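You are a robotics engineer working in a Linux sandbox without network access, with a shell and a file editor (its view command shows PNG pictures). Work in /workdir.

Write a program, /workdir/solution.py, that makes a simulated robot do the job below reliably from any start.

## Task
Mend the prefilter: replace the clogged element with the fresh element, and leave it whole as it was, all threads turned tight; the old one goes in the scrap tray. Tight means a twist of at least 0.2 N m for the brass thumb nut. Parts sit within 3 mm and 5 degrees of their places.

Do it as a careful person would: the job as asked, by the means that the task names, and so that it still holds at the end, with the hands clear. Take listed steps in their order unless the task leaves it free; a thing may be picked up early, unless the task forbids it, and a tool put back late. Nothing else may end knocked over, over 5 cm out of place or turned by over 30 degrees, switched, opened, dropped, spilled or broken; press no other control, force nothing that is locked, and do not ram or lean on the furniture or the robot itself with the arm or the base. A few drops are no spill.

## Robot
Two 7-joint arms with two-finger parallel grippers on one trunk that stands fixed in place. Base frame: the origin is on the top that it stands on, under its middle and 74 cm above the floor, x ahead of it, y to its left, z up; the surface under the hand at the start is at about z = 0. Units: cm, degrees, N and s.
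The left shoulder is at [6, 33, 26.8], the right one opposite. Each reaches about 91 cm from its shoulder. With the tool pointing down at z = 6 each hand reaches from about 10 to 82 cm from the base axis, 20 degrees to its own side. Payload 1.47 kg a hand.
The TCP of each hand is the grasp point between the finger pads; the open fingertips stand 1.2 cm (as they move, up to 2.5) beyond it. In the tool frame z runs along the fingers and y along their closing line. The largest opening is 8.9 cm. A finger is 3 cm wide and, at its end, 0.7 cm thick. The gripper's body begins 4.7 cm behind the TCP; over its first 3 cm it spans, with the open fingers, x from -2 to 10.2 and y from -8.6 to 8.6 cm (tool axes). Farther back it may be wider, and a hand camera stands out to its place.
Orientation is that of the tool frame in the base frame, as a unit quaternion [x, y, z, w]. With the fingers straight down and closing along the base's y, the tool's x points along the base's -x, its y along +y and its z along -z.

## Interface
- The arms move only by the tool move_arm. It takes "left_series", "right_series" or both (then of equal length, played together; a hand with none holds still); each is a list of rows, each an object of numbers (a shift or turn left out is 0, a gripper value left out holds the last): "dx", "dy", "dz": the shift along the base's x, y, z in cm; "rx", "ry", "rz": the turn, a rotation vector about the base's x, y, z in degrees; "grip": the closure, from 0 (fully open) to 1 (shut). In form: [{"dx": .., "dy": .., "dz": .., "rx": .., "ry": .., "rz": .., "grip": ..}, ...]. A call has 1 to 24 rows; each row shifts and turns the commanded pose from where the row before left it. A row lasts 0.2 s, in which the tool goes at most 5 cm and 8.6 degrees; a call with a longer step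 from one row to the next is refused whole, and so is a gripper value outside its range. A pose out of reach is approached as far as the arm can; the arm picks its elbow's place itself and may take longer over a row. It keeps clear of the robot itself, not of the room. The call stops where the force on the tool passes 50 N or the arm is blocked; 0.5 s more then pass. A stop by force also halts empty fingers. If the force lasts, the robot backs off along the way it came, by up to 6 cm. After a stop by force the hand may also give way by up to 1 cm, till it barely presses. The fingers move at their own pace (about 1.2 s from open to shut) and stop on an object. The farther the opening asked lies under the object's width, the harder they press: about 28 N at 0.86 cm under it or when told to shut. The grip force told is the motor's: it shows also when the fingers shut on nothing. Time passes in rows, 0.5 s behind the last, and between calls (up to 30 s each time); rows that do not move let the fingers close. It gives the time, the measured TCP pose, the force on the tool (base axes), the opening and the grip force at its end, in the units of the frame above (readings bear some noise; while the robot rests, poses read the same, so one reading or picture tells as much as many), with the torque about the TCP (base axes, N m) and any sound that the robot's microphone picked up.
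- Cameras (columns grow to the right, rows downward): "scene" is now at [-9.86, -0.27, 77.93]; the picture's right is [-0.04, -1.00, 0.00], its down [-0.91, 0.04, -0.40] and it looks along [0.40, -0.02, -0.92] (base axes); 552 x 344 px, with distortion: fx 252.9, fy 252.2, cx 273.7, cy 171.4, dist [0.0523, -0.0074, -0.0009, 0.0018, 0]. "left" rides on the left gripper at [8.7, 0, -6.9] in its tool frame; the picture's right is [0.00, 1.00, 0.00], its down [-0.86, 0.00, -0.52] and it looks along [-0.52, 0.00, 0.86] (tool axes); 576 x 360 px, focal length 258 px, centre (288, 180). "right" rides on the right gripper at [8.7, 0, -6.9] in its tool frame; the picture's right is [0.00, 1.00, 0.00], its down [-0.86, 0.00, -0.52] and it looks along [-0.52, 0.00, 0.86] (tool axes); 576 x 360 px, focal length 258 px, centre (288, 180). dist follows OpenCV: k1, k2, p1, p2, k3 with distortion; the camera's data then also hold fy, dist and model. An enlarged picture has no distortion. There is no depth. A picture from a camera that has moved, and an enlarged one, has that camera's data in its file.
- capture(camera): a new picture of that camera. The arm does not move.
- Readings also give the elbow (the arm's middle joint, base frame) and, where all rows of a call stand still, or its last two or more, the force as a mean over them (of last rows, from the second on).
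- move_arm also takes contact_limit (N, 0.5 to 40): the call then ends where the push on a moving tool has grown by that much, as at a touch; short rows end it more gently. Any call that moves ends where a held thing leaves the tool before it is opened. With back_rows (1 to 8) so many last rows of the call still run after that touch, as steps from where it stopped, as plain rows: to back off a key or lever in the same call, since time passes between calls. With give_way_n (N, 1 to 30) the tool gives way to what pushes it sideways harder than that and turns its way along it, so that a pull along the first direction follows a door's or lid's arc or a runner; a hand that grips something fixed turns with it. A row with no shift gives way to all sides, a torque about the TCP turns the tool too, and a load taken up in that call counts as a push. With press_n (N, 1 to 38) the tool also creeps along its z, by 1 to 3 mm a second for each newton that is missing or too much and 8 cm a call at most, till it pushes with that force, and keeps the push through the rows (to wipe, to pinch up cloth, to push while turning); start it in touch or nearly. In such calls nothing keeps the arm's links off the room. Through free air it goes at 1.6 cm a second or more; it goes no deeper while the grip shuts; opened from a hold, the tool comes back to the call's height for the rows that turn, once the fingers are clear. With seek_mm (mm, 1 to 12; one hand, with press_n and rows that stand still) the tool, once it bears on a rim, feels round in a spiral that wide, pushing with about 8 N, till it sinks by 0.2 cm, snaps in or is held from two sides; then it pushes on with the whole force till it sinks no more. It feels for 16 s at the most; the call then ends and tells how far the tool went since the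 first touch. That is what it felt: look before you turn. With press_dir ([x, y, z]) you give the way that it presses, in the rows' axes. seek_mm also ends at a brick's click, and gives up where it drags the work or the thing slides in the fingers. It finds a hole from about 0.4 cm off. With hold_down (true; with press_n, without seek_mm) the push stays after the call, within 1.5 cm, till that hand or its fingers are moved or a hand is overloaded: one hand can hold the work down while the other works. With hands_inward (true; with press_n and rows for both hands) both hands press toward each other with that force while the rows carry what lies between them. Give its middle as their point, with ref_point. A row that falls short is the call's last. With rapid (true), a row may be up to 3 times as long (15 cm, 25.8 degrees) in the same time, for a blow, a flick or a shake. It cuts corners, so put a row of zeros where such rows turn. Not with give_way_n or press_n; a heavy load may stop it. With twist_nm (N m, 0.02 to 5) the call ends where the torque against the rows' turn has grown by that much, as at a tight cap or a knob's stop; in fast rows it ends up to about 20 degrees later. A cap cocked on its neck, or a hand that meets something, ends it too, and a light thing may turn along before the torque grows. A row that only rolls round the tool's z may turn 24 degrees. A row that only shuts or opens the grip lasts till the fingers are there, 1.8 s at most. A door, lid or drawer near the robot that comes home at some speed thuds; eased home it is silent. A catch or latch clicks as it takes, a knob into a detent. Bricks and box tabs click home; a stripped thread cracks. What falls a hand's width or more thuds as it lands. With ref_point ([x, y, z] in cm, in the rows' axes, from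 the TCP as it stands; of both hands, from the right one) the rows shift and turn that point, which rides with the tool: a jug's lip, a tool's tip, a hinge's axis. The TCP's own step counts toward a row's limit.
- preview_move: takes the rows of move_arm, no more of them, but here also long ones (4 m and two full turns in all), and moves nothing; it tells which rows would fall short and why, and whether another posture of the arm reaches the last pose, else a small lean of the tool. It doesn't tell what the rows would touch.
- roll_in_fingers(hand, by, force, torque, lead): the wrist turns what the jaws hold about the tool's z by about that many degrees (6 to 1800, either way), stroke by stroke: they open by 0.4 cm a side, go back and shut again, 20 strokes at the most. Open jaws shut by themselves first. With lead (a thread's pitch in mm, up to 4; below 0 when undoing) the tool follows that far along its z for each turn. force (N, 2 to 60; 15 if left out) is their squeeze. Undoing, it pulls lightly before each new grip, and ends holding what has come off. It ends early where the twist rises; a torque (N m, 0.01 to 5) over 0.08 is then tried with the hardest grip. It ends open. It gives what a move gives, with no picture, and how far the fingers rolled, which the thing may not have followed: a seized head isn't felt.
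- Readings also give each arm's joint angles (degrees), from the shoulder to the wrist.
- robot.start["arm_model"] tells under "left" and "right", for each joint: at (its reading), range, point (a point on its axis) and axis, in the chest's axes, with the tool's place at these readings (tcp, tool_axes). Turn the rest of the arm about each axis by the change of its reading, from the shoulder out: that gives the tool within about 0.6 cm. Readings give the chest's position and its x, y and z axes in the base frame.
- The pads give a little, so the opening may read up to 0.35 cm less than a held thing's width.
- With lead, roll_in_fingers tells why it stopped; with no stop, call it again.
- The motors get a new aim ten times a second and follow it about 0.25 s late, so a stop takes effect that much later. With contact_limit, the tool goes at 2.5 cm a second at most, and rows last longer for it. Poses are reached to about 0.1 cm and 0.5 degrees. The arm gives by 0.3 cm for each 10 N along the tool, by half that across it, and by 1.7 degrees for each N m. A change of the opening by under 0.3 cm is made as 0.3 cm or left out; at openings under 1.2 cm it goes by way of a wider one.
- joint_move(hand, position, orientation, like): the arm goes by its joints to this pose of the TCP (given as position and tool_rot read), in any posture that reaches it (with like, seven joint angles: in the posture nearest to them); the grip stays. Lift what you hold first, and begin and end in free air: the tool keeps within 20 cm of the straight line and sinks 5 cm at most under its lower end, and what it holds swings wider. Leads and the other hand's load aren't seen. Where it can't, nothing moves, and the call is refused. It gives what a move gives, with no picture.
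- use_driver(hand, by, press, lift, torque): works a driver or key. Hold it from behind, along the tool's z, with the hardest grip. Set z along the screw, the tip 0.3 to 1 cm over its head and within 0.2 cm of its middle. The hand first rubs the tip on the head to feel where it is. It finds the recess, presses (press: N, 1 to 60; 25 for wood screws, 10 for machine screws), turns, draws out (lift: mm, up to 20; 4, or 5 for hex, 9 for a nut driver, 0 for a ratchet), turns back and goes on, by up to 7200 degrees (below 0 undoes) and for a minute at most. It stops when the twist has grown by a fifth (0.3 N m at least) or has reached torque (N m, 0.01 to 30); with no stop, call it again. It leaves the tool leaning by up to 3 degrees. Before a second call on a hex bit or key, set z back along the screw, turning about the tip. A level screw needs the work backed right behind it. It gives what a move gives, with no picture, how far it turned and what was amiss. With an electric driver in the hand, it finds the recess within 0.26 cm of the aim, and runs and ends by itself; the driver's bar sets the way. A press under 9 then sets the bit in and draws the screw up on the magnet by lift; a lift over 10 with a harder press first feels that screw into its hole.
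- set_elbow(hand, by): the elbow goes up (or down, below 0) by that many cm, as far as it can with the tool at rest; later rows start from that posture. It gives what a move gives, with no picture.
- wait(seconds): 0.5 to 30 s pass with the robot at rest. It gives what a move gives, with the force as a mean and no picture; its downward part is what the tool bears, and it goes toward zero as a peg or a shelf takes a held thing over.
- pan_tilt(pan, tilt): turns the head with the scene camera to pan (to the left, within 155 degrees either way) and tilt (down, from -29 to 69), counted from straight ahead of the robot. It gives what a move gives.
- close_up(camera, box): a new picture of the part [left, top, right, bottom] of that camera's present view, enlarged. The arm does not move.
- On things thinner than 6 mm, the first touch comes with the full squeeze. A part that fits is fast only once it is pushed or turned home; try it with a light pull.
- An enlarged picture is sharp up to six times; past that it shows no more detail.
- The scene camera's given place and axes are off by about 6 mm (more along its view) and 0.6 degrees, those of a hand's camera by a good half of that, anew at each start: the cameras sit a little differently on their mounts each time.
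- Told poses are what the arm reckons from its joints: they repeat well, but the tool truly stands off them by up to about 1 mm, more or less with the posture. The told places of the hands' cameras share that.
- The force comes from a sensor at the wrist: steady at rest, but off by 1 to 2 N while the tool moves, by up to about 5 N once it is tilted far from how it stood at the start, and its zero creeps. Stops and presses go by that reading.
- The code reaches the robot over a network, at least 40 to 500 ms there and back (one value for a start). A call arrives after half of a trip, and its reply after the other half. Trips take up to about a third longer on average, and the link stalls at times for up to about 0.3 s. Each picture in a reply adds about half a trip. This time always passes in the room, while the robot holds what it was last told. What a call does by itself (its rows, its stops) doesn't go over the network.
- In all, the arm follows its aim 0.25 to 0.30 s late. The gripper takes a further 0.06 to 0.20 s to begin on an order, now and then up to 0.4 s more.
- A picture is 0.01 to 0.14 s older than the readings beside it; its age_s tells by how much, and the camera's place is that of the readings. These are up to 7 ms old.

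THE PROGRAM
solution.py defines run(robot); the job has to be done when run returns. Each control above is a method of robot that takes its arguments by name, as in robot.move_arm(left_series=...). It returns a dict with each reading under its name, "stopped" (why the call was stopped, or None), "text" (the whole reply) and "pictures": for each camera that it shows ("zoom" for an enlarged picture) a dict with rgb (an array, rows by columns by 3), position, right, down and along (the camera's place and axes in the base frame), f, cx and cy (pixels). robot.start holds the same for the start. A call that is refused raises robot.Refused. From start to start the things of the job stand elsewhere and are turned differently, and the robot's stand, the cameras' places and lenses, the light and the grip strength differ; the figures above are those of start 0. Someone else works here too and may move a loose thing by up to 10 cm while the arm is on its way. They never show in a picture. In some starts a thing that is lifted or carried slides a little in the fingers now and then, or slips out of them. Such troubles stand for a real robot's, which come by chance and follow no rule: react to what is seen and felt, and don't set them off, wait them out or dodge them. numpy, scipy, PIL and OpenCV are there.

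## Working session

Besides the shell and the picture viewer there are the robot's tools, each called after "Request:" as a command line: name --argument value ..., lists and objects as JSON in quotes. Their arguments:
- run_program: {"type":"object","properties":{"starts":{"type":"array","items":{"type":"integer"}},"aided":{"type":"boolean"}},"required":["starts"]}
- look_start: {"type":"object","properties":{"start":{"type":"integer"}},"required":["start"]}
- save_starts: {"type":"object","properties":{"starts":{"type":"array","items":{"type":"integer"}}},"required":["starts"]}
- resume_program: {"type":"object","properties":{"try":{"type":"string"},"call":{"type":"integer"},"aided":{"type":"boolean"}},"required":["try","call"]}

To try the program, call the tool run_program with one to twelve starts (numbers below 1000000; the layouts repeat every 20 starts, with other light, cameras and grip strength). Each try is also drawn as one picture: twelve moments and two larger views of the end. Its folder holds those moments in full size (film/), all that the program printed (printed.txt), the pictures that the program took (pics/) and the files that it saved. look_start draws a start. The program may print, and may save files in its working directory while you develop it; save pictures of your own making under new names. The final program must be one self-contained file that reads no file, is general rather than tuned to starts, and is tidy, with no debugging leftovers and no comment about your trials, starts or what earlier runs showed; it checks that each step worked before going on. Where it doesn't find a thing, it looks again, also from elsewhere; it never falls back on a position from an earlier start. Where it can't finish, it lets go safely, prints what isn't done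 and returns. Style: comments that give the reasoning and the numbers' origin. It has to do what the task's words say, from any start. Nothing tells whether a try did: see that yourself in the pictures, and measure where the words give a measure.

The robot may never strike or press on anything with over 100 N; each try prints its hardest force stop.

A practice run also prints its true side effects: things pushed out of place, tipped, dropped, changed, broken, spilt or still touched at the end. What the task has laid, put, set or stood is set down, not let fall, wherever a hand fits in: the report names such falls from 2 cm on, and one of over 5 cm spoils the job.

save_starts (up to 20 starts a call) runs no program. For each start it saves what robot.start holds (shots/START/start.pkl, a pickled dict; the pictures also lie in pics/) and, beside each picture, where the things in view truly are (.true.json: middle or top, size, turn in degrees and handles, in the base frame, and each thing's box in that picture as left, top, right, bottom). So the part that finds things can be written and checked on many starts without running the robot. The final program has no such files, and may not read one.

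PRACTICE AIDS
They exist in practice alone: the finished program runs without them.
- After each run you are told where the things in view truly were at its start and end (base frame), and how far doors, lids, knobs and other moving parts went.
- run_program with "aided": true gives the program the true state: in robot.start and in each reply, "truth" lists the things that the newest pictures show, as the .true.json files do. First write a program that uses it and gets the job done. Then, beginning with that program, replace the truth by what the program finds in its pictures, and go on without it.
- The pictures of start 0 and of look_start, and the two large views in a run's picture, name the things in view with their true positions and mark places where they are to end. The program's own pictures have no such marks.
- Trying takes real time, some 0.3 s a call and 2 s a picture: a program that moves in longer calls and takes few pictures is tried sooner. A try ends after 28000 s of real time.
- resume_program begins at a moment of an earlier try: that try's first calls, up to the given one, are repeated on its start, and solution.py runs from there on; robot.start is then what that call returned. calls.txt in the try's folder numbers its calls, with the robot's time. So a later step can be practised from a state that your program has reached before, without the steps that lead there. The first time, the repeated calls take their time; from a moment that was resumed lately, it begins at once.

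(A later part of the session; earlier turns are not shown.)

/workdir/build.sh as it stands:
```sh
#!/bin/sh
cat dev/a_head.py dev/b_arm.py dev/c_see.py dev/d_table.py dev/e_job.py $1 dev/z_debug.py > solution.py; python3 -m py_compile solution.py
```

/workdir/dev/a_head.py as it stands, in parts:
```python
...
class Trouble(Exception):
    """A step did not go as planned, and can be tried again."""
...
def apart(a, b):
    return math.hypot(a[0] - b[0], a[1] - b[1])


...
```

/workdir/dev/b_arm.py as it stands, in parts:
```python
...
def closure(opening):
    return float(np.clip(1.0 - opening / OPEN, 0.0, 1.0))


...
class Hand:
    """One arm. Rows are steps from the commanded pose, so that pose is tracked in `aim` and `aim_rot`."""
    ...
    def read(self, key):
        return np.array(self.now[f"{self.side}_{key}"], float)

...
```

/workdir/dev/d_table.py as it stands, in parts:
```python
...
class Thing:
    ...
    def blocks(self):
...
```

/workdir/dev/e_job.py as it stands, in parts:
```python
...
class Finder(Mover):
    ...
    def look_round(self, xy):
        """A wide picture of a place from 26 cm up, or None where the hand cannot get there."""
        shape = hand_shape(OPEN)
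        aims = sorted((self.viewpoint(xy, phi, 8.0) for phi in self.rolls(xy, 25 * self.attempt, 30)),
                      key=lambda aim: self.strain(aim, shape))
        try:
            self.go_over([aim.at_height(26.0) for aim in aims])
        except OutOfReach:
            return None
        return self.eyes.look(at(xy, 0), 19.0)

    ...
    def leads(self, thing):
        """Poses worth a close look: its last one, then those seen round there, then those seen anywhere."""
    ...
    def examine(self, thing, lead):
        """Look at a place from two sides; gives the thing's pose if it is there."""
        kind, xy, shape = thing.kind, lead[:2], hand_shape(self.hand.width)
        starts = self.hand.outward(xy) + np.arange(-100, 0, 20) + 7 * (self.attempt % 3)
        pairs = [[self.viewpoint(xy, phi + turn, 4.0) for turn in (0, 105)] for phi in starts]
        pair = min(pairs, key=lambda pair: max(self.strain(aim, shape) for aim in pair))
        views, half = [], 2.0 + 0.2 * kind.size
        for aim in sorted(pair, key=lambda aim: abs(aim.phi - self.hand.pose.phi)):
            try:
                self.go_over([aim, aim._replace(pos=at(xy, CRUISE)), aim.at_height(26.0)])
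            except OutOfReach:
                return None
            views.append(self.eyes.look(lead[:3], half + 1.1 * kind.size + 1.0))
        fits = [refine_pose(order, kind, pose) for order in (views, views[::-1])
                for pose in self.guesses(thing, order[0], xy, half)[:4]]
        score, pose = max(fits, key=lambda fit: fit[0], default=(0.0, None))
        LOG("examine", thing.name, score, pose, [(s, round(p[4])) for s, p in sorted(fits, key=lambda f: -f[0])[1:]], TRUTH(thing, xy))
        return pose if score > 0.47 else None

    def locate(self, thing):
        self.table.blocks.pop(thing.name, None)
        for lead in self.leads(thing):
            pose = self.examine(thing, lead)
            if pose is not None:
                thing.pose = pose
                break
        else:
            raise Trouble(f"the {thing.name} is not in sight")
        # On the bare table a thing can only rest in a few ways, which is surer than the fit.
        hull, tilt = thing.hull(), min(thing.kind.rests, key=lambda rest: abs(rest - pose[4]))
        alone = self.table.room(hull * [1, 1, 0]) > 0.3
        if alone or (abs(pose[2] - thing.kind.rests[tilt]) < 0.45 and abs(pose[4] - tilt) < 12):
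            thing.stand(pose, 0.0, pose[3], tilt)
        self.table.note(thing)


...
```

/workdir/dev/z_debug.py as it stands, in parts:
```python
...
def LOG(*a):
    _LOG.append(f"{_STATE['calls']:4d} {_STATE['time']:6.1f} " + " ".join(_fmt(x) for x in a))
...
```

```bash
cd /workdir && grep -v -E "go_over|guesses|grips" runs/025_start0/log.txt | cut -c1-250; echo; grep -B12 -A3 TROUBLE runs/025_start3/log.txt | cut -c1-250
```

```text
   3    9.4 DONE move the left arm away
  29   47.8 studs ([23.07 6.90] [29.88 13.66]) 0.01 10 [0.08 0.19 -0.12 0.09 -0.02 0.24] 9.60
  34   55.3 tray ([17.25 -11.35] 45.00)
  36   55.3 survey [26.47 10.28] 44.82 ([17.25 -11.35] 0.40 0.00 [6.50 5.00] 45.00) [31.10 3.50 2.50 0.00 0.00 0.00] [-0.31 -1.03 0.00]
  36   55.3 DONE find the filter, the tray and the fresh element
  70  170.8 unscrewed 14 0.00 2.60
  75  185.9 put_down first nut True 0.00 0.00 0.10 [22.00 6.00 27.00 150.00 -7.00 24.00 5.00] -0.80
  80  196.7 DONE take the first nut off
 114  308.9 unscrewed 14 0.00 2.60
 119  323.9 put_down second nut True -0.02 0.00 0.25 [64.00 44.00 -3.00 87.00 3.00 49.00 -2.00] -1.16
 124  334.4 DONE take the second nut off
 134  348.6 grip cover 2.80 [1.10 0.00 0.80] True 0.00 [64.00 9.00 0.00 123.00 -0.00 48.00 21.00]
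 140  365.8 put_down cover True 0.05 0.00 0.00 [48.00 11.00 -8.00 128.00 3.00 41.00 -2.00] -0.15
 142  370.4 DONE take the cover off
 153  386.8 grip clogged element 3.16 [0.70 -0.70 0.30] True 0.00 [59.00 13.00 6.00 126.00 -2.00 41.00 6.00]
 158  394.0 tray ([17.45 -11.45] 45.00)
 162  407.3 put_down clogged element True 0.03 75.00 0.00 [75.00 -24.00 -18.00 174.00 -14.00 30.00 -65.00] 0.27
 168  417.4 tray ([17.50 -11.50] 45.00)
 174  425.0 examine clogged element 0.72 [17.45 -11.44 2.85 -10.04 0.00 0.00] ((0.72 0) (0.38 180) (0.36 74) (0.35 76) (0.35 90) (0.35 90) (0.30 90)) (TRUE (17.50 -11.40 2.90) -57.00 0)
 174  425.0 DONE put the clogged element in the tray
 180  433.8 examine fresh element 0.77 [31.21 3.05 2.50 -1.35 0.00 0.00] ((0.77 0) (0.76 0) (0.43 0) (0.39 73) (0.36 90) (0.36 84) (0.33 90)) (TRUE (31.30 3.00 2.50) 113.00 0)
 184  444.5 centred fresh element [31.21 3.05 5.00] (([31.25 3.09] 0.63 False))
 189  453.9 grip fresh element 3.16 [0.00 -0.60 0.10] True 0.00 [36.00 13.00 19.00 135.00 -8.00 32.00 107.00]
 199  475.0 insert fresh element (0 0) True 0.12 [0.10 -0.40 1.00]
 208  488.4 examine fresh element 0.63 [26.47 10.28 6.43 0.00 0.00 0.00] ((0.63 0) (0.46 7) (0.40 1) (0.39 80) (0.34 83) (0.33 71) (0.32 76)) (TRUE (26.50 10.30 6.50) -140.00 0)
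 208  488.4 DONE fit the fresh element
 214  497.7 examine cover 0.74 [41.57 -3.00 3.70 130.24 1.71 0.00] ((0.74 2) (0.58 90) (0.58 93) (0.56 81) (0.49 87) (0.33 180) (0.30 181)) (TRUE (41.50 -3.00 3.70) -140.00 0)
 219  504.9 centred cover [41.57 -3.00 7.40] (([37.79 -6.11] 0.90 False) ([45.14 0.09] 0.87 False))
 226  516.1 grip cover 2.80 [0.10 -0.30 0.00] True 0.00 [29.00 12.00 12.00 128.00 -4.00 40.00 4.00]
 236  537.7 insert cover (0 0) True 0.04 [-0.40 0.10 -2.10]
 238  542.2 DONE fit the cover
 244  549.5 examine first nut 0.81 [29.60 -4.47 0.90 18.94 2.55 0.00] ((0.81 5) (0.71 20) (0.70 183) (0.70 180) (0.69 50) (0.69 26) (0.69 50)) (TRUE (29.60 -4.50 0.90) -132.00 0)
 248  558.3 centred first nut [29.60 -4.47 1.80] (([29.60 -4.46] 0.82 True))
 255  569.6 grip first nut 0.00 [-0.40 -0.40 0.20] True 0.00 [29.00 6.00 20.00 149.00 -6.00 25.00 6.00]
 255  569.6 TROUBLE the fingers missed the first nut
 264  583.1 examine first nut 0.00 None () (TRUE (24.30 -5.20 0.90) -126.00 0)
 274  596.4 examine first nut 0.82 [24.31 -5.10 0.83 0.00 0.00 0.00] ((0.82 0) (0.77 6) (0.76 12) (0.75 20) (0.71 180) (0.71 37) (0.70 50)) (TRUE (24.30 -5.20 0.90) -126.00 0)
 278  604.9 centred first nut [24.31 -5.10 1.80] (([24.31 -5.13] 0.80 True))
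 285  615.8 grip first nut 2.56 [-0.30 -0.70 0.20] True 0.00 [33.00 0.00 24.00 157.00 -1.00 23.00 -3.00]
 295  632.9 insert first nut (0 0) True 0.66 [0.70 -0.50 0.40]
 298  636.6 rise 0.48
 308  664.2 rise 0.33
 318  691.8 rise 0.14
 326  711.4 rise 0.00
 326  711.4 DONE fit the first nut
 335  723.4 examine second nut 0.81 [35.52 22.42 0.75 16.39 0.00 0.00] ((0.81 3) (0.72 28) (0.70 28) (0.70 180) (0.70 28) (0.69 50) (0.68 50)) (TRUE (35.60 22.40 0.90) -116.00 0)
 339  732.1 centred second nut [35.52 22.42 1.80] (([35.56 22.44] 0.88 True))
 343  739.6 grip second nut 2.56 [-0.40 -0.50 0.40] True 0.00 [59.00 45.00 3.00 86.00 -3.00 50.00 2.00]
 353  756.3 insert second nut (0 0) True 0.60 [-0.10 -0.30 0.70]
 356  760.3 rise 0.53
 366  788.1 rise 0.38
 376  816.0 rise 0.18
 386  843.4 rise 0.01
 386  843.4 DONE fit the second nut
 404  869.6 twist 1 0.03 [0.00 0.01 0.02 0.03 0.02 0.02 0.02 0.03 0.02 0.02] 0.03 -0.02
 422  897.0 twist 0 0.03 [0.01 0.02 0.01 0.02 0.03 0.03 0.02 0.01 0.02 0.02] 0.03 0.00
 440  925.3 twist 1 0.03 [0.19 0.17 0.13 0.06 0.05 0.14 0.22 0.26 0.28 0.23] 0.26 -0.01
 458  953.4 twist 0 0.04 [0.14 0.09 0.02 0.13 0.23 0.19 0.20 0.17 0.12 0.23] 0.22 -0.05
 476  980.1 twist 1 0.03 [0.25 0.20 0.16 0.15 0.10 0.04 0.14 0.26 0.37 0.30] 0.31 -0.05
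 494 1006.6 twist 0 0.03 [0.10 0.18 0.27 0.27 0.31 0.20 0.24 0.18 0.17 0.14] 0.28 -0.02
 494 1006.6 DONE tighten the nuts
 498 1011.9 tray ([17.45 -11.45] 45.00)
 504 1019.6 examine clogged element 0.72 [17.51 -11.42 2.85 7.34 0.00 0.00] ((0.72 0) (0.38 180) (0.36 73) (0.36 78) (0.35 93) (0.31 90) (0.29 90)) (TRUE (17.50 -11.40 2.90) -57.00 0)
 504 1019.6 DONE see that the clogged element is still in the tray

 204  424.2   guesses fresh element 2.59 ((0.54 [26.50 10.10 6.50 0.00 0.00]) (0.30 [26.40 10.70 2.50 0.00 0.00]) (0.29 [27.10 9.20 5.60 94.30 90.00]))
 204  424.2   guesses fresh element 2.59 ((0.51 [26.40 10.20 6.50 0.00 0.00]) (0.34 [27.90 10.80 2.50 0.00 0.00]) (0.33 [24.00 9.30 5.60 283.00 90.00]))
 204  424.2 examine fresh element 0.63 [26.44 10.24 6.52 1.35 0.00 0.00] ((0.63 0) (0.43 0) (0.42 76) (0.39 1) (0.34 90) (0.33 70) (0.31 78)) (TRUE (26.50 10.20 6.50) 147.00 0)
 204  424.2 DONE fit the fresh element
 205  424.2 go_over 0 ([46.91 15.86 17.30] 12.37 0.00) z 17.30 2
 208  427.7 go_over 0 ([41.16 18.55 17.30] 117.37 0.00) z 17.30 2
 211  432.7   guesses cover 3.48 ((0.72 [43.20 15.00 3.70 142.00 0.00]) (0.58 [43.00 13.80 2.40 146.80 90.00]) (0.52 [39.50 17.60 2.40 321.90 90.00]))
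 211  432.7   guesses cover 3.48 ((0.63 [43.20 15.20 3.70 142.00 0.00]) (0.53 [43.20 15.00 2.40 317.20 90.00]) (0.45 [43.70 12.90 2.40 298.30 90.00]))
 211  432.7 examine cover 0.70 [43.09 14.99 3.60 142.03 0.54 0.00] ((0.70 2) (0.53 88) (0.51 88) (0.48 88) (0.45 3) (0.42 82) (0.27 181)) (TRUE (43.10 15.10 3.70) -128.00 0)
 211  432.7   grips ((0.00 0 0.00 0.00))
 212  432.7 go_over 0 ([43.09 14.99 8.70] 52.03 0.00) z 17.30 2
 216  439.4 centred cover [43.09 14.99 7.40] ()
 216  439.4 TROUBLE the cover is no longer where it was seen
 219  443.7 go_over 0 ([30.36 11.05 17.30] 11.70 0.00) z 17.30 2
 222  445.6 go_over 0 ([24.65 13.82 17.30] 116.70 0.00) z 17.30 2
 224  449.5   guesses fresh element 2.59 ((0.51 [26.40 10.10 6.50 0.00 0.00]) (0.34 [27.90 10.70 2.50 0.00 0.00]) (0.32 [27.80 10.40 5.60 294.80 90.00]))
 224  449.5   guesses fresh element 2.59 ((0.55 [26.40 10.10 6.50 0.00 0.00]) (0.30 [26.30 10.70 2.50 0.00 0.00]) (0.29 [26.90 8.70 5.60 129.70 90.00]))
 224  449.5 examine fresh element 0.64 [26.37 10.09 6.50 -4.25 1.35 0.00] ((0.64 0) (0.43 0) (0.41 80) (0.38 0) (0.33 89) (0.31 77) (0.25 90)) (TRUE (26.50 10.20 6.50) 147.00 0)
 225  449.5 go_over 0 ([40.84 18.29 17.30] 124.30 0.00) z 17.30 2
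 228  452.7 go_over 0 ([46.87 16.31 17.30] 19.30 0.00) z 17.30 2
 230  456.4   guesses cover 3.48 ((0.47 [45.90 12.00 2.40 312.50 90.00]) (0.46 [45.20 13.60 2.40 336.10 90.00]) (0.44 [46.60 13.10 3.70 170.40 0.00]))
 230  456.4   guesses cover 3.48 ((0.58 [43.30 17.60 2.40 326.70 90.00]) (0.55 [45.90 18.00 3.70 146.80 180.00]) (0.55 [43.80 15.00 3.70 142.00 180.00]))
 230  456.4 examine cover 0.56 [45.23 18.45 6.91 324.90 90.00 2.33] ((0.54 90) (0.50 93) (0.38 0) (0.35 0) (0.30 180) (0.29 180) (0.25 178)) (TRUE (47.80 17.30 3.70) -126.00 0)
 230  456.4   grips ((1.68 91 0 0) (2.03 -89 25 0) (2.20 91 -25 0) (2.76 -89 45 0))
 231  456.4 go_over 0 ([43.89 19.39 3.13] -35.10 25) z 17.62 2
 237  472.2 grip cover 4.29 [-0.50 1.00 0.50] False 0 [80.00 54.00 -27.00 77.00 -4.00 55.00 100.00]
 237  472.2 TROUBLE the fingers missed the cover
 243  481.6 go_over 0 ([30.16 11.37 17.30] 18.70 0.00) z 17.30 2
 246  484.0 go_over 0 ([24.15 13.42 17.30] 123.70 0.00) z 17.30 2
 248  487.6   guesses fresh element 2.59 ((0.52 [26.40 10.10 6.50 0.00 0.00]) (0.34 [28.00 10.70 2.50 0.00 0.00]) (0.30 [25.60 9.90 5.60 11.80 90.00]))
```

```bash
cd /workdir && cat > ed.py <<'EOF'
def sub(f,*pairs):
    s=open('/workdir/dev/'+f).read()
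    for a,b in pairs:
        assert s.count(a)==1,(f,a,s.count(a))
        s=s.replace(a,b)
    open('/workdir/dev/'+f,'w').write(s)
def block(f,a,b,new):
    s=open('/workdir/dev/'+f).read()
    i=s.index(a); j=s.index(b,i) if b else len(s)
    open('/workdir/dev/'+f,'w').write(s[:i]+new+s[j:])
EOF
python3 - <<'EOF'
from ed import *
sub('e_job.py',('''gives the thing's pose if it is there."""''','''gives the best score and pose for the thing there."""'''),
('''            except OutOfReach:
                return None
            views.append''','''            except OutOfReach:
                return 0.0, lead
            views.append'''),
('default=(0.0, None))','default=(0.0, lead))'),
('        return pose if score > 0.47 else None\n','        return score, pose\n'))
block('e_job.py','    def locate(self','        # On the bare table','''    def locate(self, thing):
        """A true match scores 0.55 to 0.85, a chance one up to 0.55: a middling one counts only if none is better."""
        self.table.blocks.pop(thing.name, None)
        best = (0.0, None)
        for count, lead in enumerate(self.leads(thing)):
            fit = self.examine(thing, lead)
            if fit[0] > 0.45 and apart(fit[1], lead) > 1.5:     # at the window's edge only a part may have matched
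                fit = self.examine(thing, fit[1])
            best = max(best, fit, key=lambda fit: fit[0])
            if best[0] > max(0.6 - 0.03 * count, 0.5):
                break
        if best[0] < 0.5:
            raise Trouble(f"the {thing.name} is not in sight")
        pose = thing.pose = best[1]
''')
EOF
cat > dev/inj.py <<'EOF'


# ======== fault injection (practice only) ========
import random
_INJ = {"left": 4, "rng": None}
_play = Hand.play
def _play_inj(self, rows, **options):
    if _INJ["rng"] is None: _INJ["rng"] = random.Random(int(self.robot.start["pictures"]["scene"]["rgb"].sum()))
    rng = _INJ["rng"]
    if self.held and _INJ["left"] and len(rows) > 2 and not options and rng.random() < 0.22:
        _INJ["left"] -= 1
        k = rng.randrange(len(rows)); held, self.held = self.held, None
        rows = [dict(r) for r in rows[:k + 4]]; rows[k]["grip"] = closure(held + 2.5)
        _play(self, rows + [{}] * 3)
        LOG("INJECT", self.pos, self.pose.lean)
        self.held = held
        return _play(self, [{"grip": closure(held - 0.6)}])
    return _play(self, rows, **options)
Hand.play = _play_inj
EOF
./build.sh dev/inj.py
```

```text
(no output)
```

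Request:
run_program --starts '[15,1,10,13,16,19]' --aided true

```text
start 15: the program ran to its end; ended at 1253 s after 727 calls; force stops 0; side effects: none; picture: runs/026_start15/film.png
truly, at the start (base frame, cm): fresh element middle [19.3, 12.0, 2.5], turned -70.0 degrees; filter cover middle [23.0, 6.7, 7.7], turned -135.0 degrees; brass thumb nut middle [26.4, 10.1, 12.3], turned -135.0 degrees; brass thumb nut middle [19.6, 3.3, 12.3], turned -135.0 degrees; clogged element middle [23.0, 6.7, 6.5], turned -135.0 degrees; scrap top [13.8, -15.2, 0.4], turned -135.0 degrees; leaflet middle [49.8, 6.3, 13.3], turned -130.0 degrees
truly, at the end (base frame, cm): fresh element middle [22.9, 6.7, 6.5], turned -155.0 degrees; filter cover middle [23.0, 6.8, 7.7], turned -135.0 degrees; brass thumb nut middle [26.4, 10.1, 12.3], turned -57.0 degrees; brass thumb nut middle [19.6, 3.3, 12.3], turned -68.0 degrees; clogged element middle [14.6, -11.9, 2.0], turned 143.0 degrees; scrap top [13.6, -14.8, 0.4], turned -133.0 degrees; leaflet middle [49.8, 6.5, 13.3], turned -130.0 degrees; scrap tray middle [13.6, -14.8, 1.1], turned -133.0 degrees
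Trying again: the place is out of reach
Trying again: it slipped out of the fingers
Trying again: it slipped out of the fingers
Trying again: the place is out of reach
Trying again: it slipped out of the fingers
Trying again: a pose is out of reach
Trying again: it slipped out of the fingers
The filter is mended.

start 1: the program ran to its end; ended at 480 s after 369 calls; force stops 0; side effects: sf nut was dropped, not set down; picture: runs/026_start1/film.png
truly, at the start (base frame, cm): fresh element middle [19.2, 19.4, 2.5], turned 123.0 degrees; filter cover middle [26.5, 10.2, 7.7], turned -135.0 degrees; brass thumb nut middle [29.9, 13.6, 12.3], turned -135.0 degrees; brass thumb nut middle [23.1, 6.9, 12.3], turned -135.0 degrees; clogged element middle [26.5, 10.2, 6.5], turned -135.0 degrees; scrap top [17.3, -11.7, 0.4], turned -135.0 degrees; scrap tray middle [17.3, -11.7, 1.1], turned -135.0 degrees; leaflet middle [66.2, 17.5, 13.3], turned -120.0 degrees
truly, at the end (base frame, cm): 
Trying again: it slipped out of the fingers
Trying again: it slipped out of the fingers
Trying again: it slipped out of the fingers
Trying again: a pose is out of reach
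Trying again: a pose is out of reach
Trying again: a pose is out of reach
Trying again: a pose is out of reach
Trying again: a pose is out of reach
Trying again: a pose is out of reach
Trying again: a pose is out of reach
Trying again: a pose is out of reach
Trying again: a pose is out of reach
Trying again: a pose is out of reach
Trying again: a pose is out of reach
Trying again: a pose is out of reach
Trying again: a pose is out of reach
Trying again: a pose is out of reach
Trying again: a pose is out of reach
Trying again: a pose is out of reach
Trying again: a pose is out of reach
Trying again: a pose is out of reach
Trying again: a pose is out of reach
Trying again: a pose is out of reach
Trying again: a pose is out of reach
Not done: take the second nut off; take the cover off; put the clogged element in the tray; fit the fresh element; fit the cover; fit the first nut; fit the second nut; tighten the nuts; see that the clogged element is still in the tray.

start 10: the program ran to its end; ended at 996 s after 481 calls; force stops 1, the hardest at 50 N; side effects: none; picture: runs/026_start10/film.png
truly, at the start (base frame, cm): fresh element middle [11.3, 10.2, 2.5], turned 146.0 degrees; filter cover middle [33.6, 17.3, 7.7], turned -135.0 degrees; brass thumb nut middle [37.0, 20.7, 12.3], turned -135.0 degrees; brass thumb nut middle [30.2, 13.9, 12.3], turned -135.0 degrees; clogged element middle [33.6, 17.3, 6.5], turned -135.0 degrees; scrap top [24.4, -4.6, 0.4], turned -135.0 degrees; leaflet middle [56.4, 13.6, 13.3], turned -149.0 degrees; scrap tray middle [24.4, -4.6, 1.1], turned -135.0 degrees
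truly, at the end (base frame, cm): fresh element middle [11.3, 10.2, 2.5], turned 146.0 degrees; filter cover middle [33.5, -21.4, 2.4], turned -104.0 degrees; brass thumb nut middle [29.5, 28.6, 0.9], turned -105.0 degrees; brass thumb nut middle [20.5, 9.0, 0.9], turned 153.0 degrees; clogged element middle [33.6, 17.3, 6.5], turned -135.0 degrees; scrap top [24.4, -4.6, 0.4], turned -135.0 degrees; scrap tray middle [24.4, -4.6, 1.1], turned -135.0 degrees
Trying again: it slipped out of the fingers
Trying again: stopped in row 12 (right hand): the force on the tool passed its limit at 50 N (the readings are from after the stop); the commanded pose is now the measured one
Trying again: the fingers missed the cover
Trying again: something is in the fingers' way
Trying again: something is in the hand's way
Trying again: the fingers missed the cover
Trying again: the table is not where it was expected
Trying again: the table is not where it was expected
Trying again: the table is not where it was expected
Trying again: the table is not where it was expected
Trying again: it slipped out of the fingers
Trying again: the fingers missed the cover
Not done: take the cover off; put the clogged element in the tray; fit the fresh element; fit the cover; fit the first nut; fit the second nut; tighten the nuts; see that the clogged element is still in the tray.

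start 13: the program ran to its end; ended at 1172 s after 637 calls; force stops 0; side effects: none; picture: runs/026_start13/film.png
truly, at the start (base frame, cm): fresh element middle [37.7, 16.0, 2.5], turned 89.0 degrees; filter cover middle [26.5, 10.2, 7.7], turned -135.0 degrees; brass thumb nut middle [29.9, 13.6, 12.3], turned -135.0 degrees; brass thumb nut middle [23.1, 6.9, 12.3], turned -135.0 degrees; clogged element middle [26.5, 10.2, 6.5], turned -135.0 degrees; scrap top [21.1, -6.0, 0.4], turned 110.0 degrees; scrap tray middle [21.1, -6.0, 1.1], turned 110.0 degrees; leaflet middle [65.3, 15.3, 13.3], turned -139.0 degrees
truly, at the end (base frame, cm): fresh element middle [26.5, 10.2, 6.5], turned 50.0 degrees; filter cover middle [26.6, 10.3, 7.7], turned -135.0 degrees; brass thumb nut middle [29.9, 13.6, 12.3], turned -61.0 degrees; brass thumb nut middle [23.1, 6.9, 12.3], turned 82.0 degrees; clogged element middle [21.3, -5.8, 2.9], turned -160.0 degrees; scrap top [21.1, -5.9, 0.4], turned 110.0 degrees; scrap tray middle [21.1, -5.9, 1.1], turned 110.0 degrees
Trying again: it slipped out of the fingers
Trying again: the nut does not run down to its seat
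The filter is mended.

start 16: the program ran to its end; ended at 1510 s after 1221 calls; force stops 0; side effects: none; picture: runs/026_start16/film.png
truly, at the start (base frame, cm): fresh element middle [32.7, 2.3, 2.5], turned -5.0 degrees; filter cover middle [23.0, 6.7, 7.7], turned -135.0 degrees; brass thumb nut middle [26.4, 10.1, 12.3], turned -135.0 degrees; brass thumb nut middle [19.6, 3.3, 12.3], turned -135.0 degrees; scrap top [12.7, -6.8, 0.4], turned -43.0 degrees; leaflet middle [57.1, 4.5, 13.3], turned -139.0 degrees; scrap tray middle [12.7, -6.8, 1.1], turned -43.0 degrees
truly, at the end (base frame, cm): fresh element middle [32.7, 2.3, 2.5], turned -5.0 degrees; filter cover middle [23.0, 6.7, 7.7], turned -135.0 degrees; brass thumb nut middle [26.4, 10.1, 12.3], turned -135.0 degrees; brass thumb nut middle [13.5, -31.9, 1.3], turned -103.0 degrees; clogged element middle [23.0, 6.7, 6.5], turned -135.0 degrees; scrap top [12.4, -6.7, 0.4], turned -43.0 degrees
Trying again: it slipped out of the fingers
Trying again: the first nut is not in sight
Trying again: the first nut is not in sight
Trying again: the first nut is not in sight
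Trying again: the first nut is not in sight
Trying again: the first nut is not in sight
Trying again: the first nut is not in sight
Trying again: the first nut is not in sight
Trying again: the first nut is not in sight
Trying again: the first nut is not in sight
Trying again: the first nut is not in sight
Trying again: the first nut is not in sight
Not done: take the first nut off; take the second nut off; take the cover off; put the clogged element in the tray; fit the fresh element; fit the cover; fit the first nut; fit the second nut; tighten the nuts; see that the clogged element is still in the tray.

start 19: the program ran to its end; ended at 1140 s after 678 calls; force stops 0; side effects: none; picture: runs/026_start19/film.png
truly, at the start (base frame, cm): fresh element middle [27.4, 19.3, 2.5], turned 139.0 degrees; filter cover middle [30.1, 13.8, 7.7], turned -135.0 degrees; brass thumb nut middle [33.4, 17.2, 12.3], turned -135.0 degrees; brass thumb nut middle [26.7, 10.4, 12.3], turned -135.0 degrees; clogged element middle [30.1, 13.8, 6.5], turned -135.0 degrees; scrap top [20.9, -8.1, 0.4], turned -135.0 degrees; scrap tray middle [20.9, -8.1, 1.1], turned -135.0 degrees
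truly, at the end (base frame, cm): fresh element middle [30.1, 13.8, 6.5], turned 116.0 degrees; filter cover middle [30.1, 13.9, 7.7], turned 45.0 degrees; brass thumb nut middle [33.4, 17.2, 12.3], turned -78.0 degrees; brass thumb nut middle [26.7, 10.4, 12.3], turned -72.0 degrees; clogged element middle [20.8, -8.0, 2.9], turned 4.0 degrees; scrap top [20.9, -8.1, 0.4], turned -135.0 degrees; scrap tray middle [20.9, -8.1, 1.1], turned -135.0 degrees
Trying again: it slipped out of the fingers
Trying again: it slipped out of the fingers
Trying again: a pose is out of reach
Trying again: it slipped out of the fingers
Trying again: something is in the fingers' way
Trying again: it slipped out of the fingers
The filter is mended.
```

```bash
cd /workdir; echo START1; grep -v "guesses" runs/026_start1/log.txt | sed -n '5,62p' | cut -c1-260
```

```text
START1
  37   46.9 DONE find the filter, the tray and the fresh element
  38   46.9 go_over 0 ([23.11 6.77 14.15] 143.72 0.00) z 17.30 2
  71  152.9 unscrewed 14 0.00 2.60
  72  152.9 go_over 0 ([31.00 -1.50 2.75] 66.56 0.00) z 17.60 2
  76  166.4 put_down first nut True 0.02 15.00 0.00 [29.00 11.00 22.00 143.00 -9.00 26.00 -8.00] -1.03
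  81  175.8 DONE take the first nut off
  82  175.8 go_over 0 ([29.88 13.55 14.15] 139.85 0.00) z 17.30 2
 115  279.3 unscrewed 14 0.00 2.60
 116  279.3 go_over 0 ([37.00 21.00 2.75] 60.14 0.13) z 17.60 2
 118  283.6 INJECT [33.13 16.95 17.66] 0.13
 119  285.1 TROUBLE it slipped out of the fingers
 121  286.3 go_over 0 ([37.72 23.50 26.00] 55.00 0.00) z 26.00 2
 125  289.9 go_over 0 ([38.59 18.48 17.30] 7.67 0.00) z 17.30 2
 128  292.9 go_over 0 ([33.09 21.64 17.30] 112.67 0.00) z 17.30 2
 130  296.9 examine second nut 0.79 [34.63 17.85 0.97 5.46 180.00 0.00] ((0.79 180) (0.78 0) (0.78 0) (0.73 9) (0.72 45) (0.72 39) (0.71 45)) (TRUE (34.60 18.00 0.90) -49.00 180)
 130  296.9   grips ((1.14 -10 -15 77) (1.29 -25 -15 77) (1.84 5 -15 77) (1.97 -40 -15 77))
 131  296.9 go_over 0 ([35.04 18.35 2.95] 50.46 -15) z 17.55 2
 137  312.1 grip second nut 2.56 [0.60 0.70 0.50] False 77 [62.00 49.00 -4.00 76.00 6.00 70.00 6.00]
 139  314.5 go_over 0 ([41.17 7.17 2.54] 79.79 62) z 18.38 2
 141  321.8    ! move_arm heard: thud
 141  321.8 INJECT [41.20 7.05 18.41] 62.00
 142  323.2 TROUBLE it slipped out of the fingers
 147  329.4 go_over 0 ([42.58 14.93 26.00] 80.00 0.00) z 26.00 2
 150  330.8 go_over 0 ([55.71 6.48 17.30] 56.28 0.00) z 31.30 2
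 154  335.0 go_over 1 ([53.49 3.15 17.30] -48.72 0.00) z 31.30 3
 157  342.5 examine second nut 0.00 [53.49 3.15 1.30 195.00 90.00 0.00] () (TRUE (31.00 -1.40 0.90) -116.00 0)
 158  342.5 go_over 0 ([33.67 8.91 17.30] 13.85 0.00) z 29.30 2
 161  345.4 go_over 0 ([27.86 11.45 17.30] 118.85 0.00) z 17.30 2
 163  349.3 examine second nut 0.29 [29.66 8.80 2.05 300.00 90.00 0.00] ((0.28 79) (0.27 90) (0.27 63)) (TRUE (31.00 -1.40 0.90) -116.00 0)
 169  356.1 go_over 0 ([46.93 24.35 17.30] 10.83 0.00) z 17.30 2
 172  362.3 go_over 0 ([41.26 27.20 17.30] 115.83 0.00) z 17.30 2
 175  367.0 examine second nut 0.72 [43.00 23.87 1.10 245.46 50.00 0.00] ((0.72 50) (0.62 47) (0.62 50) (0.61 39) (0.59 50) (0.59 90) (0.58 90)) (TRUE (43.00 23.90 1.10) 1.00 50)
 175  367.0   grips ((1.77 9 25 0) (2.06 -6 25 0) (2.09 -21 25 0) (2.10 24 25 0))
 176  367.0 go_over 0 ([42.56 22.89 3.05] 65.46 25) z 17.62 2
 182  382.2 grip second nut 2.56 [1.30 0.30 -0.10] False 0 [44.00 42.00 12.00 103.00 -11.00 12.00 -4.00]
 184  384.7 go_over 0 ([40.61 20.10 3.07] -34.07 25) z 17.92 2
 186  391.1    ! move_arm heard: thud
 186  391.1 INJECT [41.54 21.45 18.06] 25.00
 187  392.6 TROUBLE it slipped out of the fingers
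 192  398.0 go_over 0 ([35.88 27.11 26.00] 135.00 0.00) z 26.00 2
 196  403.0    ? preview right hand would fall short: row 2, 3, 4, 5 (row 2: the arm is stretched; short by 4.1 cm and 10.0 degrees; no clear posture reaches the last pose from here; it does with the tool turned by [29.0, 6.0
 197  403.0    ? preview right hand would fall short: row 4, 5, 6, 7 (row 4: the arm is stretched; short by 0.4 cm and 0.0 degrees; no clear posture reaches the last pose from here; it does with the tool turned by [29.0, 6.0,
 198  403.0    ? preview right hand would fall short: row 2, 3, 4, 5, 6, 7 (row 2: the arm is stretched; short by 4.1 cm and 0.0 degrees; no clear posture reaches the last pose from here; it does with the tool turned by [29.0
 199  403.0    ? preview right hand would fall short: row 8, 9, 10 (row 8: the arm is stretched; short by 4.4 cm and 6.0 degrees; no clear posture reaches the last pose from here; it does with the tool turned by [29.0, 6.0, 0
 200  403.0    ? preview right hand would fall short: row 3, 4, 5 (row 3: the arm is stretched; short by 5.9 cm and 14.0 degrees; no clear posture reaches the last pose from here; it does with the tool turned by [12.0, -8.0, 
 201  403.0    ? preview right hand would fall short: row 5, 6, 7 (row 5: the arm is stretched; short by 2.8 cm and 0.0 degrees; no clear posture reaches the last pose from here; it does with the tool turned by [12.0, -8.0, 0
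 202  403.0    ? preview right hand would fall short: row 3, 4, 5, 6, 7 (row 3: the arm is stretched; short by 5.9 cm and 0.0 degrees; no clear posture reaches the last pose from here; it does with the tool turned by [12.0, -
 203  403.0    ? preview right hand would fall short: row 7, 8, 9 (row 7: the arm is stretched; short by 1.5 cm and 2.0 degrees; no clear posture reaches the last pose from here; it does with the tool turned by [12.0, -8.0, 0
 204  403.0    ? preview right hand would fall short: row 2, 3, 4, 5 (row 2: the arm is stretched; short by 4.2 cm and 13.0 degrees; no clear posture reaches the last pose from here; it does with the tool turned by [25.0, -17
 205  403.0    ? preview right hand would fall short: row 4, 5, 6, 7 (row 4: the arm is stretched; short by 4.1 cm and 0.0 degrees; no clear posture reaches the last pose from here; it does with the tool turned by [25.0, -17.
 206  403.0    ? preview right hand would fall short: row 2, 3, 4, 5, 6, 7 (row 2: the arm is stretched; short by 4.2 cm and 0.0 degrees; no clear posture reaches the last pose from here; it does with the tool turned by [25.0
 207  403.0    ? preview right hand would fall short: row 8, 9, 10 (row 8: the arm is stretched; short by 7.1 cm and 9.0 degrees; no clear posture reaches the last pose from here; it does with the tool turned by [25.0, -17.0,
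 208  406.3    ! move_arm right hand out of reach, approached as far as the arm can: row 2 (row 2: the arm is stretched; short by 2.8 cm and 0.0 degrees)
 208  406.3 TROUBLE a pose is out of reach
 210  407.4 go_over 0 ([34.02 24.19 26.00] 160.00 0.00) z 26.00 2
 214  410.2    ? preview right hand would fall short: row 3, 4, 5, 6 (row 3: the arm is stretched; short by 1.3 cm and 4.0 degrees; no clear posture reaches the last pose from here; it does with the tool turned by [27.0, -14.
 215  410.2    ? preview right hand would fall short: row 6, 7, 8 (row 6: the arm is stretched; short by 4.3 cm and 0.0 degrees; no clear posture reaches the last pose from here; it does with the tool turned by [27.0, -14.0, 
 216  410.2    ? preview right hand would fall short: row 3, 4, 5, 6, 7, 8 (row 3: the arm is stretched; short by 6.5 cm and 0.0 degrees; no clear posture reaches the last pose from here; it does with the tool turned by [27.0
```

```bash
cd /workdir && grep -v "guesses" runs/026_start10/log.txt | sed -n '/INJECT/,$p' | head -75 | cut -c1-230
```

```text
 139  353.6 INJECT [35.76 -2.26 23.60] -0.04
 140  355.2 TROUBLE it slipped out of the fingers
 142  356.7 go_over 0 ([29.21 2.32 26.00] 145.00 0.00) z 26.00 2
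 146  361.8 go_over 0 ([36.26 18.54 17.30] 147.75 0.00) z 17.30 2
 149  368.6 go_over 0 ([42.58 19.12 17.30] 42.75 0.00) z 19.30 2
 153  375.2 examine cover 0.49 [43.09 18.30 3.75 305.42 85.35 0.00] ((0.49 87) (0.48 88) (0.48 90) (0.47 90) (0.40 2) (0.39 89) (0.35 0)) (TRUE (35.40 9.90 4.20) -95.00 69)
 154  375.2 go_over 0 ([46.11 20.93 17.30] 41.13 0.00) z 21.30 2
 159  382.6 go_over 0 ([39.77 20.53 17.30] 146.13 0.00) z 21.30 2
 161  387.0 examine cover 0.56 [46.30 19.95 1.40 304.80 85.35 -3.49] ((0.56 84) (0.51 85) (0.51 88) (0.49 90) (0.42 179) (0.41 180) (0.32 0)) (TRUE (35.40 9.90 4.20) -95.00 69)
 162  387.0 go_over 0 ([43.53 -11.30 17.30] 116.75 0.00) z 31.30 2
 171  400.6 go_over 1 ([53.37 -3.03 17.30] 19.32 0.00) z 19.30 2
 172  408.2    ! move_arm stops so far: 1, the hardest at 50 N | stopped in row 12 (right hand): the force on the tool passed its limit at 50 N (the readings are from after the stop); the command
 172  408.2 TROUBLE stopped in row 12 (right hand): the force on the tool passed its limit at 50 N (the readings are from after the stop); the commanded pose is now the measured one
 173  409.6    ! move_arm stops so far: 1, the hardest at 50 N
 174  409.6 go_over 0 ([29.63 2.87 26.00] 140.00 0.00) z 26.00 2
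 175  410.9    ! move_arm stops so far: 1, the hardest at 50 N
 176  414.9    ! move_arm stops so far: 1, the hardest at 50 N
 178  414.9 go_over 0 ([46.98 -4.31 17.30] 129.46 0.00) z 25.30 2
 179  421.9    ! move_arm stops so far: 1, the hardest at 50 N
 181  421.9 go_over 1 ([49.53 -7.40 17.30] 24.46 0.00) z 23.30 2
 182  426.5    ! move_arm stops so far: 1, the hardest at 50 N
 183  426.5 examine cover 0.42 [48.37 -6.67 1.17 213.14 90.54 8.68] ((0.38 88) (0.38 0) (0.37 84) (0.37 180) (0.36 88) (0.36 91) (0.34 0)) (TRUE (35.60 7.90 2.40) -79.00 90)
 184  426.5 go_over 0 ([42.03 17.79 17.30] 49.04 0.00) z 31.30 2
 185  430.7    ! move_arm stops so far: 1, the hardest at 50 N
 186  433.4    ! move_arm stops so far: 1, the hardest at 50 N
 188  433.4 go_over 0 ([35.81 16.52 17.30] 154.04 0.00) z 19.30 2
 189  438.1    ! move_arm stops so far: 1, the hardest at 50 N
 190  438.1 examine cover 0.40 [38.89 11.66 4.42 214.21 88.84 -4.65] ((0.39 107) (0.35 178) (0.35 175) (0.34 90) (0.31 93) (0.31 2) (0.30 91)) (TRUE (35.60 7.90 2.40) -79.00 90)
 191  444.0    ! move_arm stops so far: 1, the hardest at 50 N
 192  448.1    ! move_arm stops so far: 1, the hardest at 50 N
 193  449.4    ! joint_move stops so far: 1, the hardest at 50 N
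 196  449.4 go_over 0 ([48.13 -8.35 17.30] 24.82 0.00) z 17.30 2
 197  456.3    ! move_arm stops so far: 1, the hardest at 50 N
 199  456.3 go_over 0 ([41.94 -6.96 17.30] 129.82 0.00) z 21.30 2
 200  458.3    ! move_arm stops so far: 1, the hardest at 50 N
 201  462.1    ! move_arm stops so far: 1, the hardest at 50 N
 202  462.1 examine cover 0.49 [45.93 -10.99 4.10 44.94 90.00 1.16] ((0.48 91) (0.43 90) (0.40 178) (0.38 93) (0.37 180) (0.36 0) (0.34 90)) (TRUE (35.60 7.90 2.40) -79.00 90)
 203  462.1 go_over 0 ([43.47 -7.83 17.30] 127.87 0.00) z 17.30 2
 204  465.7    ! move_arm stops so far: 1, the hardest at 50 N
 206  465.7 go_over 1 ([45.93 -10.99 17.30] 22.87 0.00) z 17.30 2
 207  470.3    ! move_arm stops so far: 1, the hardest at 50 N
 208  470.3 examine cover 0.46 [45.16 -9.82 2.40 47.34 90.00 0.00] ((0.45 91) (0.41 92) (0.39 178) (0.37 185) (0.32 182) (0.30 0) (0.24 89)) (TRUE (35.60 7.90 2.40) -79.00 90)
 209  470.3 go_over 0 ([30.90 20.82 17.30] 2.71 0.00) z 23.30 2
 210  474.1    ! move_arm stops so far: 1, the hardest at 50 N
 211  477.3    ! move_arm stops so far: 1, the hardest at 50 N
 213  477.3 go_over 0 ([25.68 24.44 17.30] 107.71 0.00) z 17.30 2
 214  481.9    ! move_arm stops so far: 1, the hardest at 50 N
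 216  483.3 examine cover 0.50 [30.88 22.19 3.90 306.41 99.30 15.11] ((0.49 93) (0.47 91) (0.46 91) (0.41 95) (0.39 90) (0.27 90) (0.26 0)) (TRUE (35.60 7.90 2.40) -79.00 90)
 217  483.3 go_over 0 ([28.60 25.47 17.30] 124.73 0.00) z 17.30 2
 218  488.8    ! move_arm stops so far: 1, the hardest at 50 N
 220  488.8 go_over 0 ([34.64 23.54 17.30] 19.73 0.00) z 17.30 2
 221  493.4    ! move_arm stops so far: 1, the hardest at 50 N
 222  493.4 examine cover 0.51 [30.53 21.59 2.57 304.33 87.67 2.87] ((0.46 90) (0.37 89) (0.37 90) (0.29 2) (0.29 -2) (0.28 95) (0.26 0)) (TRUE (35.60 7.90 2.40) -79.00 90)
 222  493.4   grips ((5.05 57 0 0) (5.99 57 25 0) (6.46 57 -25 0))
 223  493.4 go_over 0 ([29.80 22.66 3.20] 124.33 0) z 17.30 2
 224  501.3    ! move_arm stops so far: 1, the hardest at 50 N
 225  505.5    ! move_arm stops so far: 1, the hardest at 50 N
 226  507.0    ! move_arm stops so far: 1, the hardest at 50 N
 227  511.0    ! move_arm stops so far: 1, the hardest at 50 N
 228  512.4    ! move_arm stops so far: 1, the hardest at 50 N
 228  512.4 grip cover 4.29 [-0.20 0.70 -0.20] False 0 [62.00 40.00 6.00 94.00 -6.00 46.00 -54.00]
 228  512.4 TROUBLE the fingers missed the cover
 229  513.8    ! move_arm stops so far: 1, the hardest at 50 N
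 230  516.8    ! move_arm stops so far: 1, the hardest at 50 N
 231  516.8 go_over 0 ([38.26 23.66 26.00] 15.00 0.00) z 26.00 2
 232  519.1    ! move_arm stops so far: 1, the hardest at 50 N
 233  522.9    ! move_arm stops so far: 1, the hardest at 50 N
 235  522.9 go_over 0 ([38.50 9.84 17.30] 34.27 0.00) z 25.30 2
 236  529.8    ! move_arm stops so far: 1, the hardest at 50 N
 238  529.8 go_over 0 ([32.16 10.20 17.30] 139.27 0.00) z 25.30 2
 239  534.2    ! move_arm stops so far: 1, the hardest at 50 N
 240  534.2 examine cover 0.58 [35.42 7.96 2.58 11.88 89.46 -4.65] ((0.57 89) (0.46 180) (0.43 180) (0.42 180) (0.37 90) (0.37 182) (0.36 180)) (TRUE (35.60 7.90 2.40) -79.00 90)
 241  534.2 go_over 0 ([30.80 26.52 17.30] 109.86 0.00) z 17.30 2
 242  539.1    ! move_arm stops so far: 1, the hardest at 50 N
 244  539.1 go_over 0 ([36.15 23.10 17.30] 4.86 0.00) z 17.30 2
```

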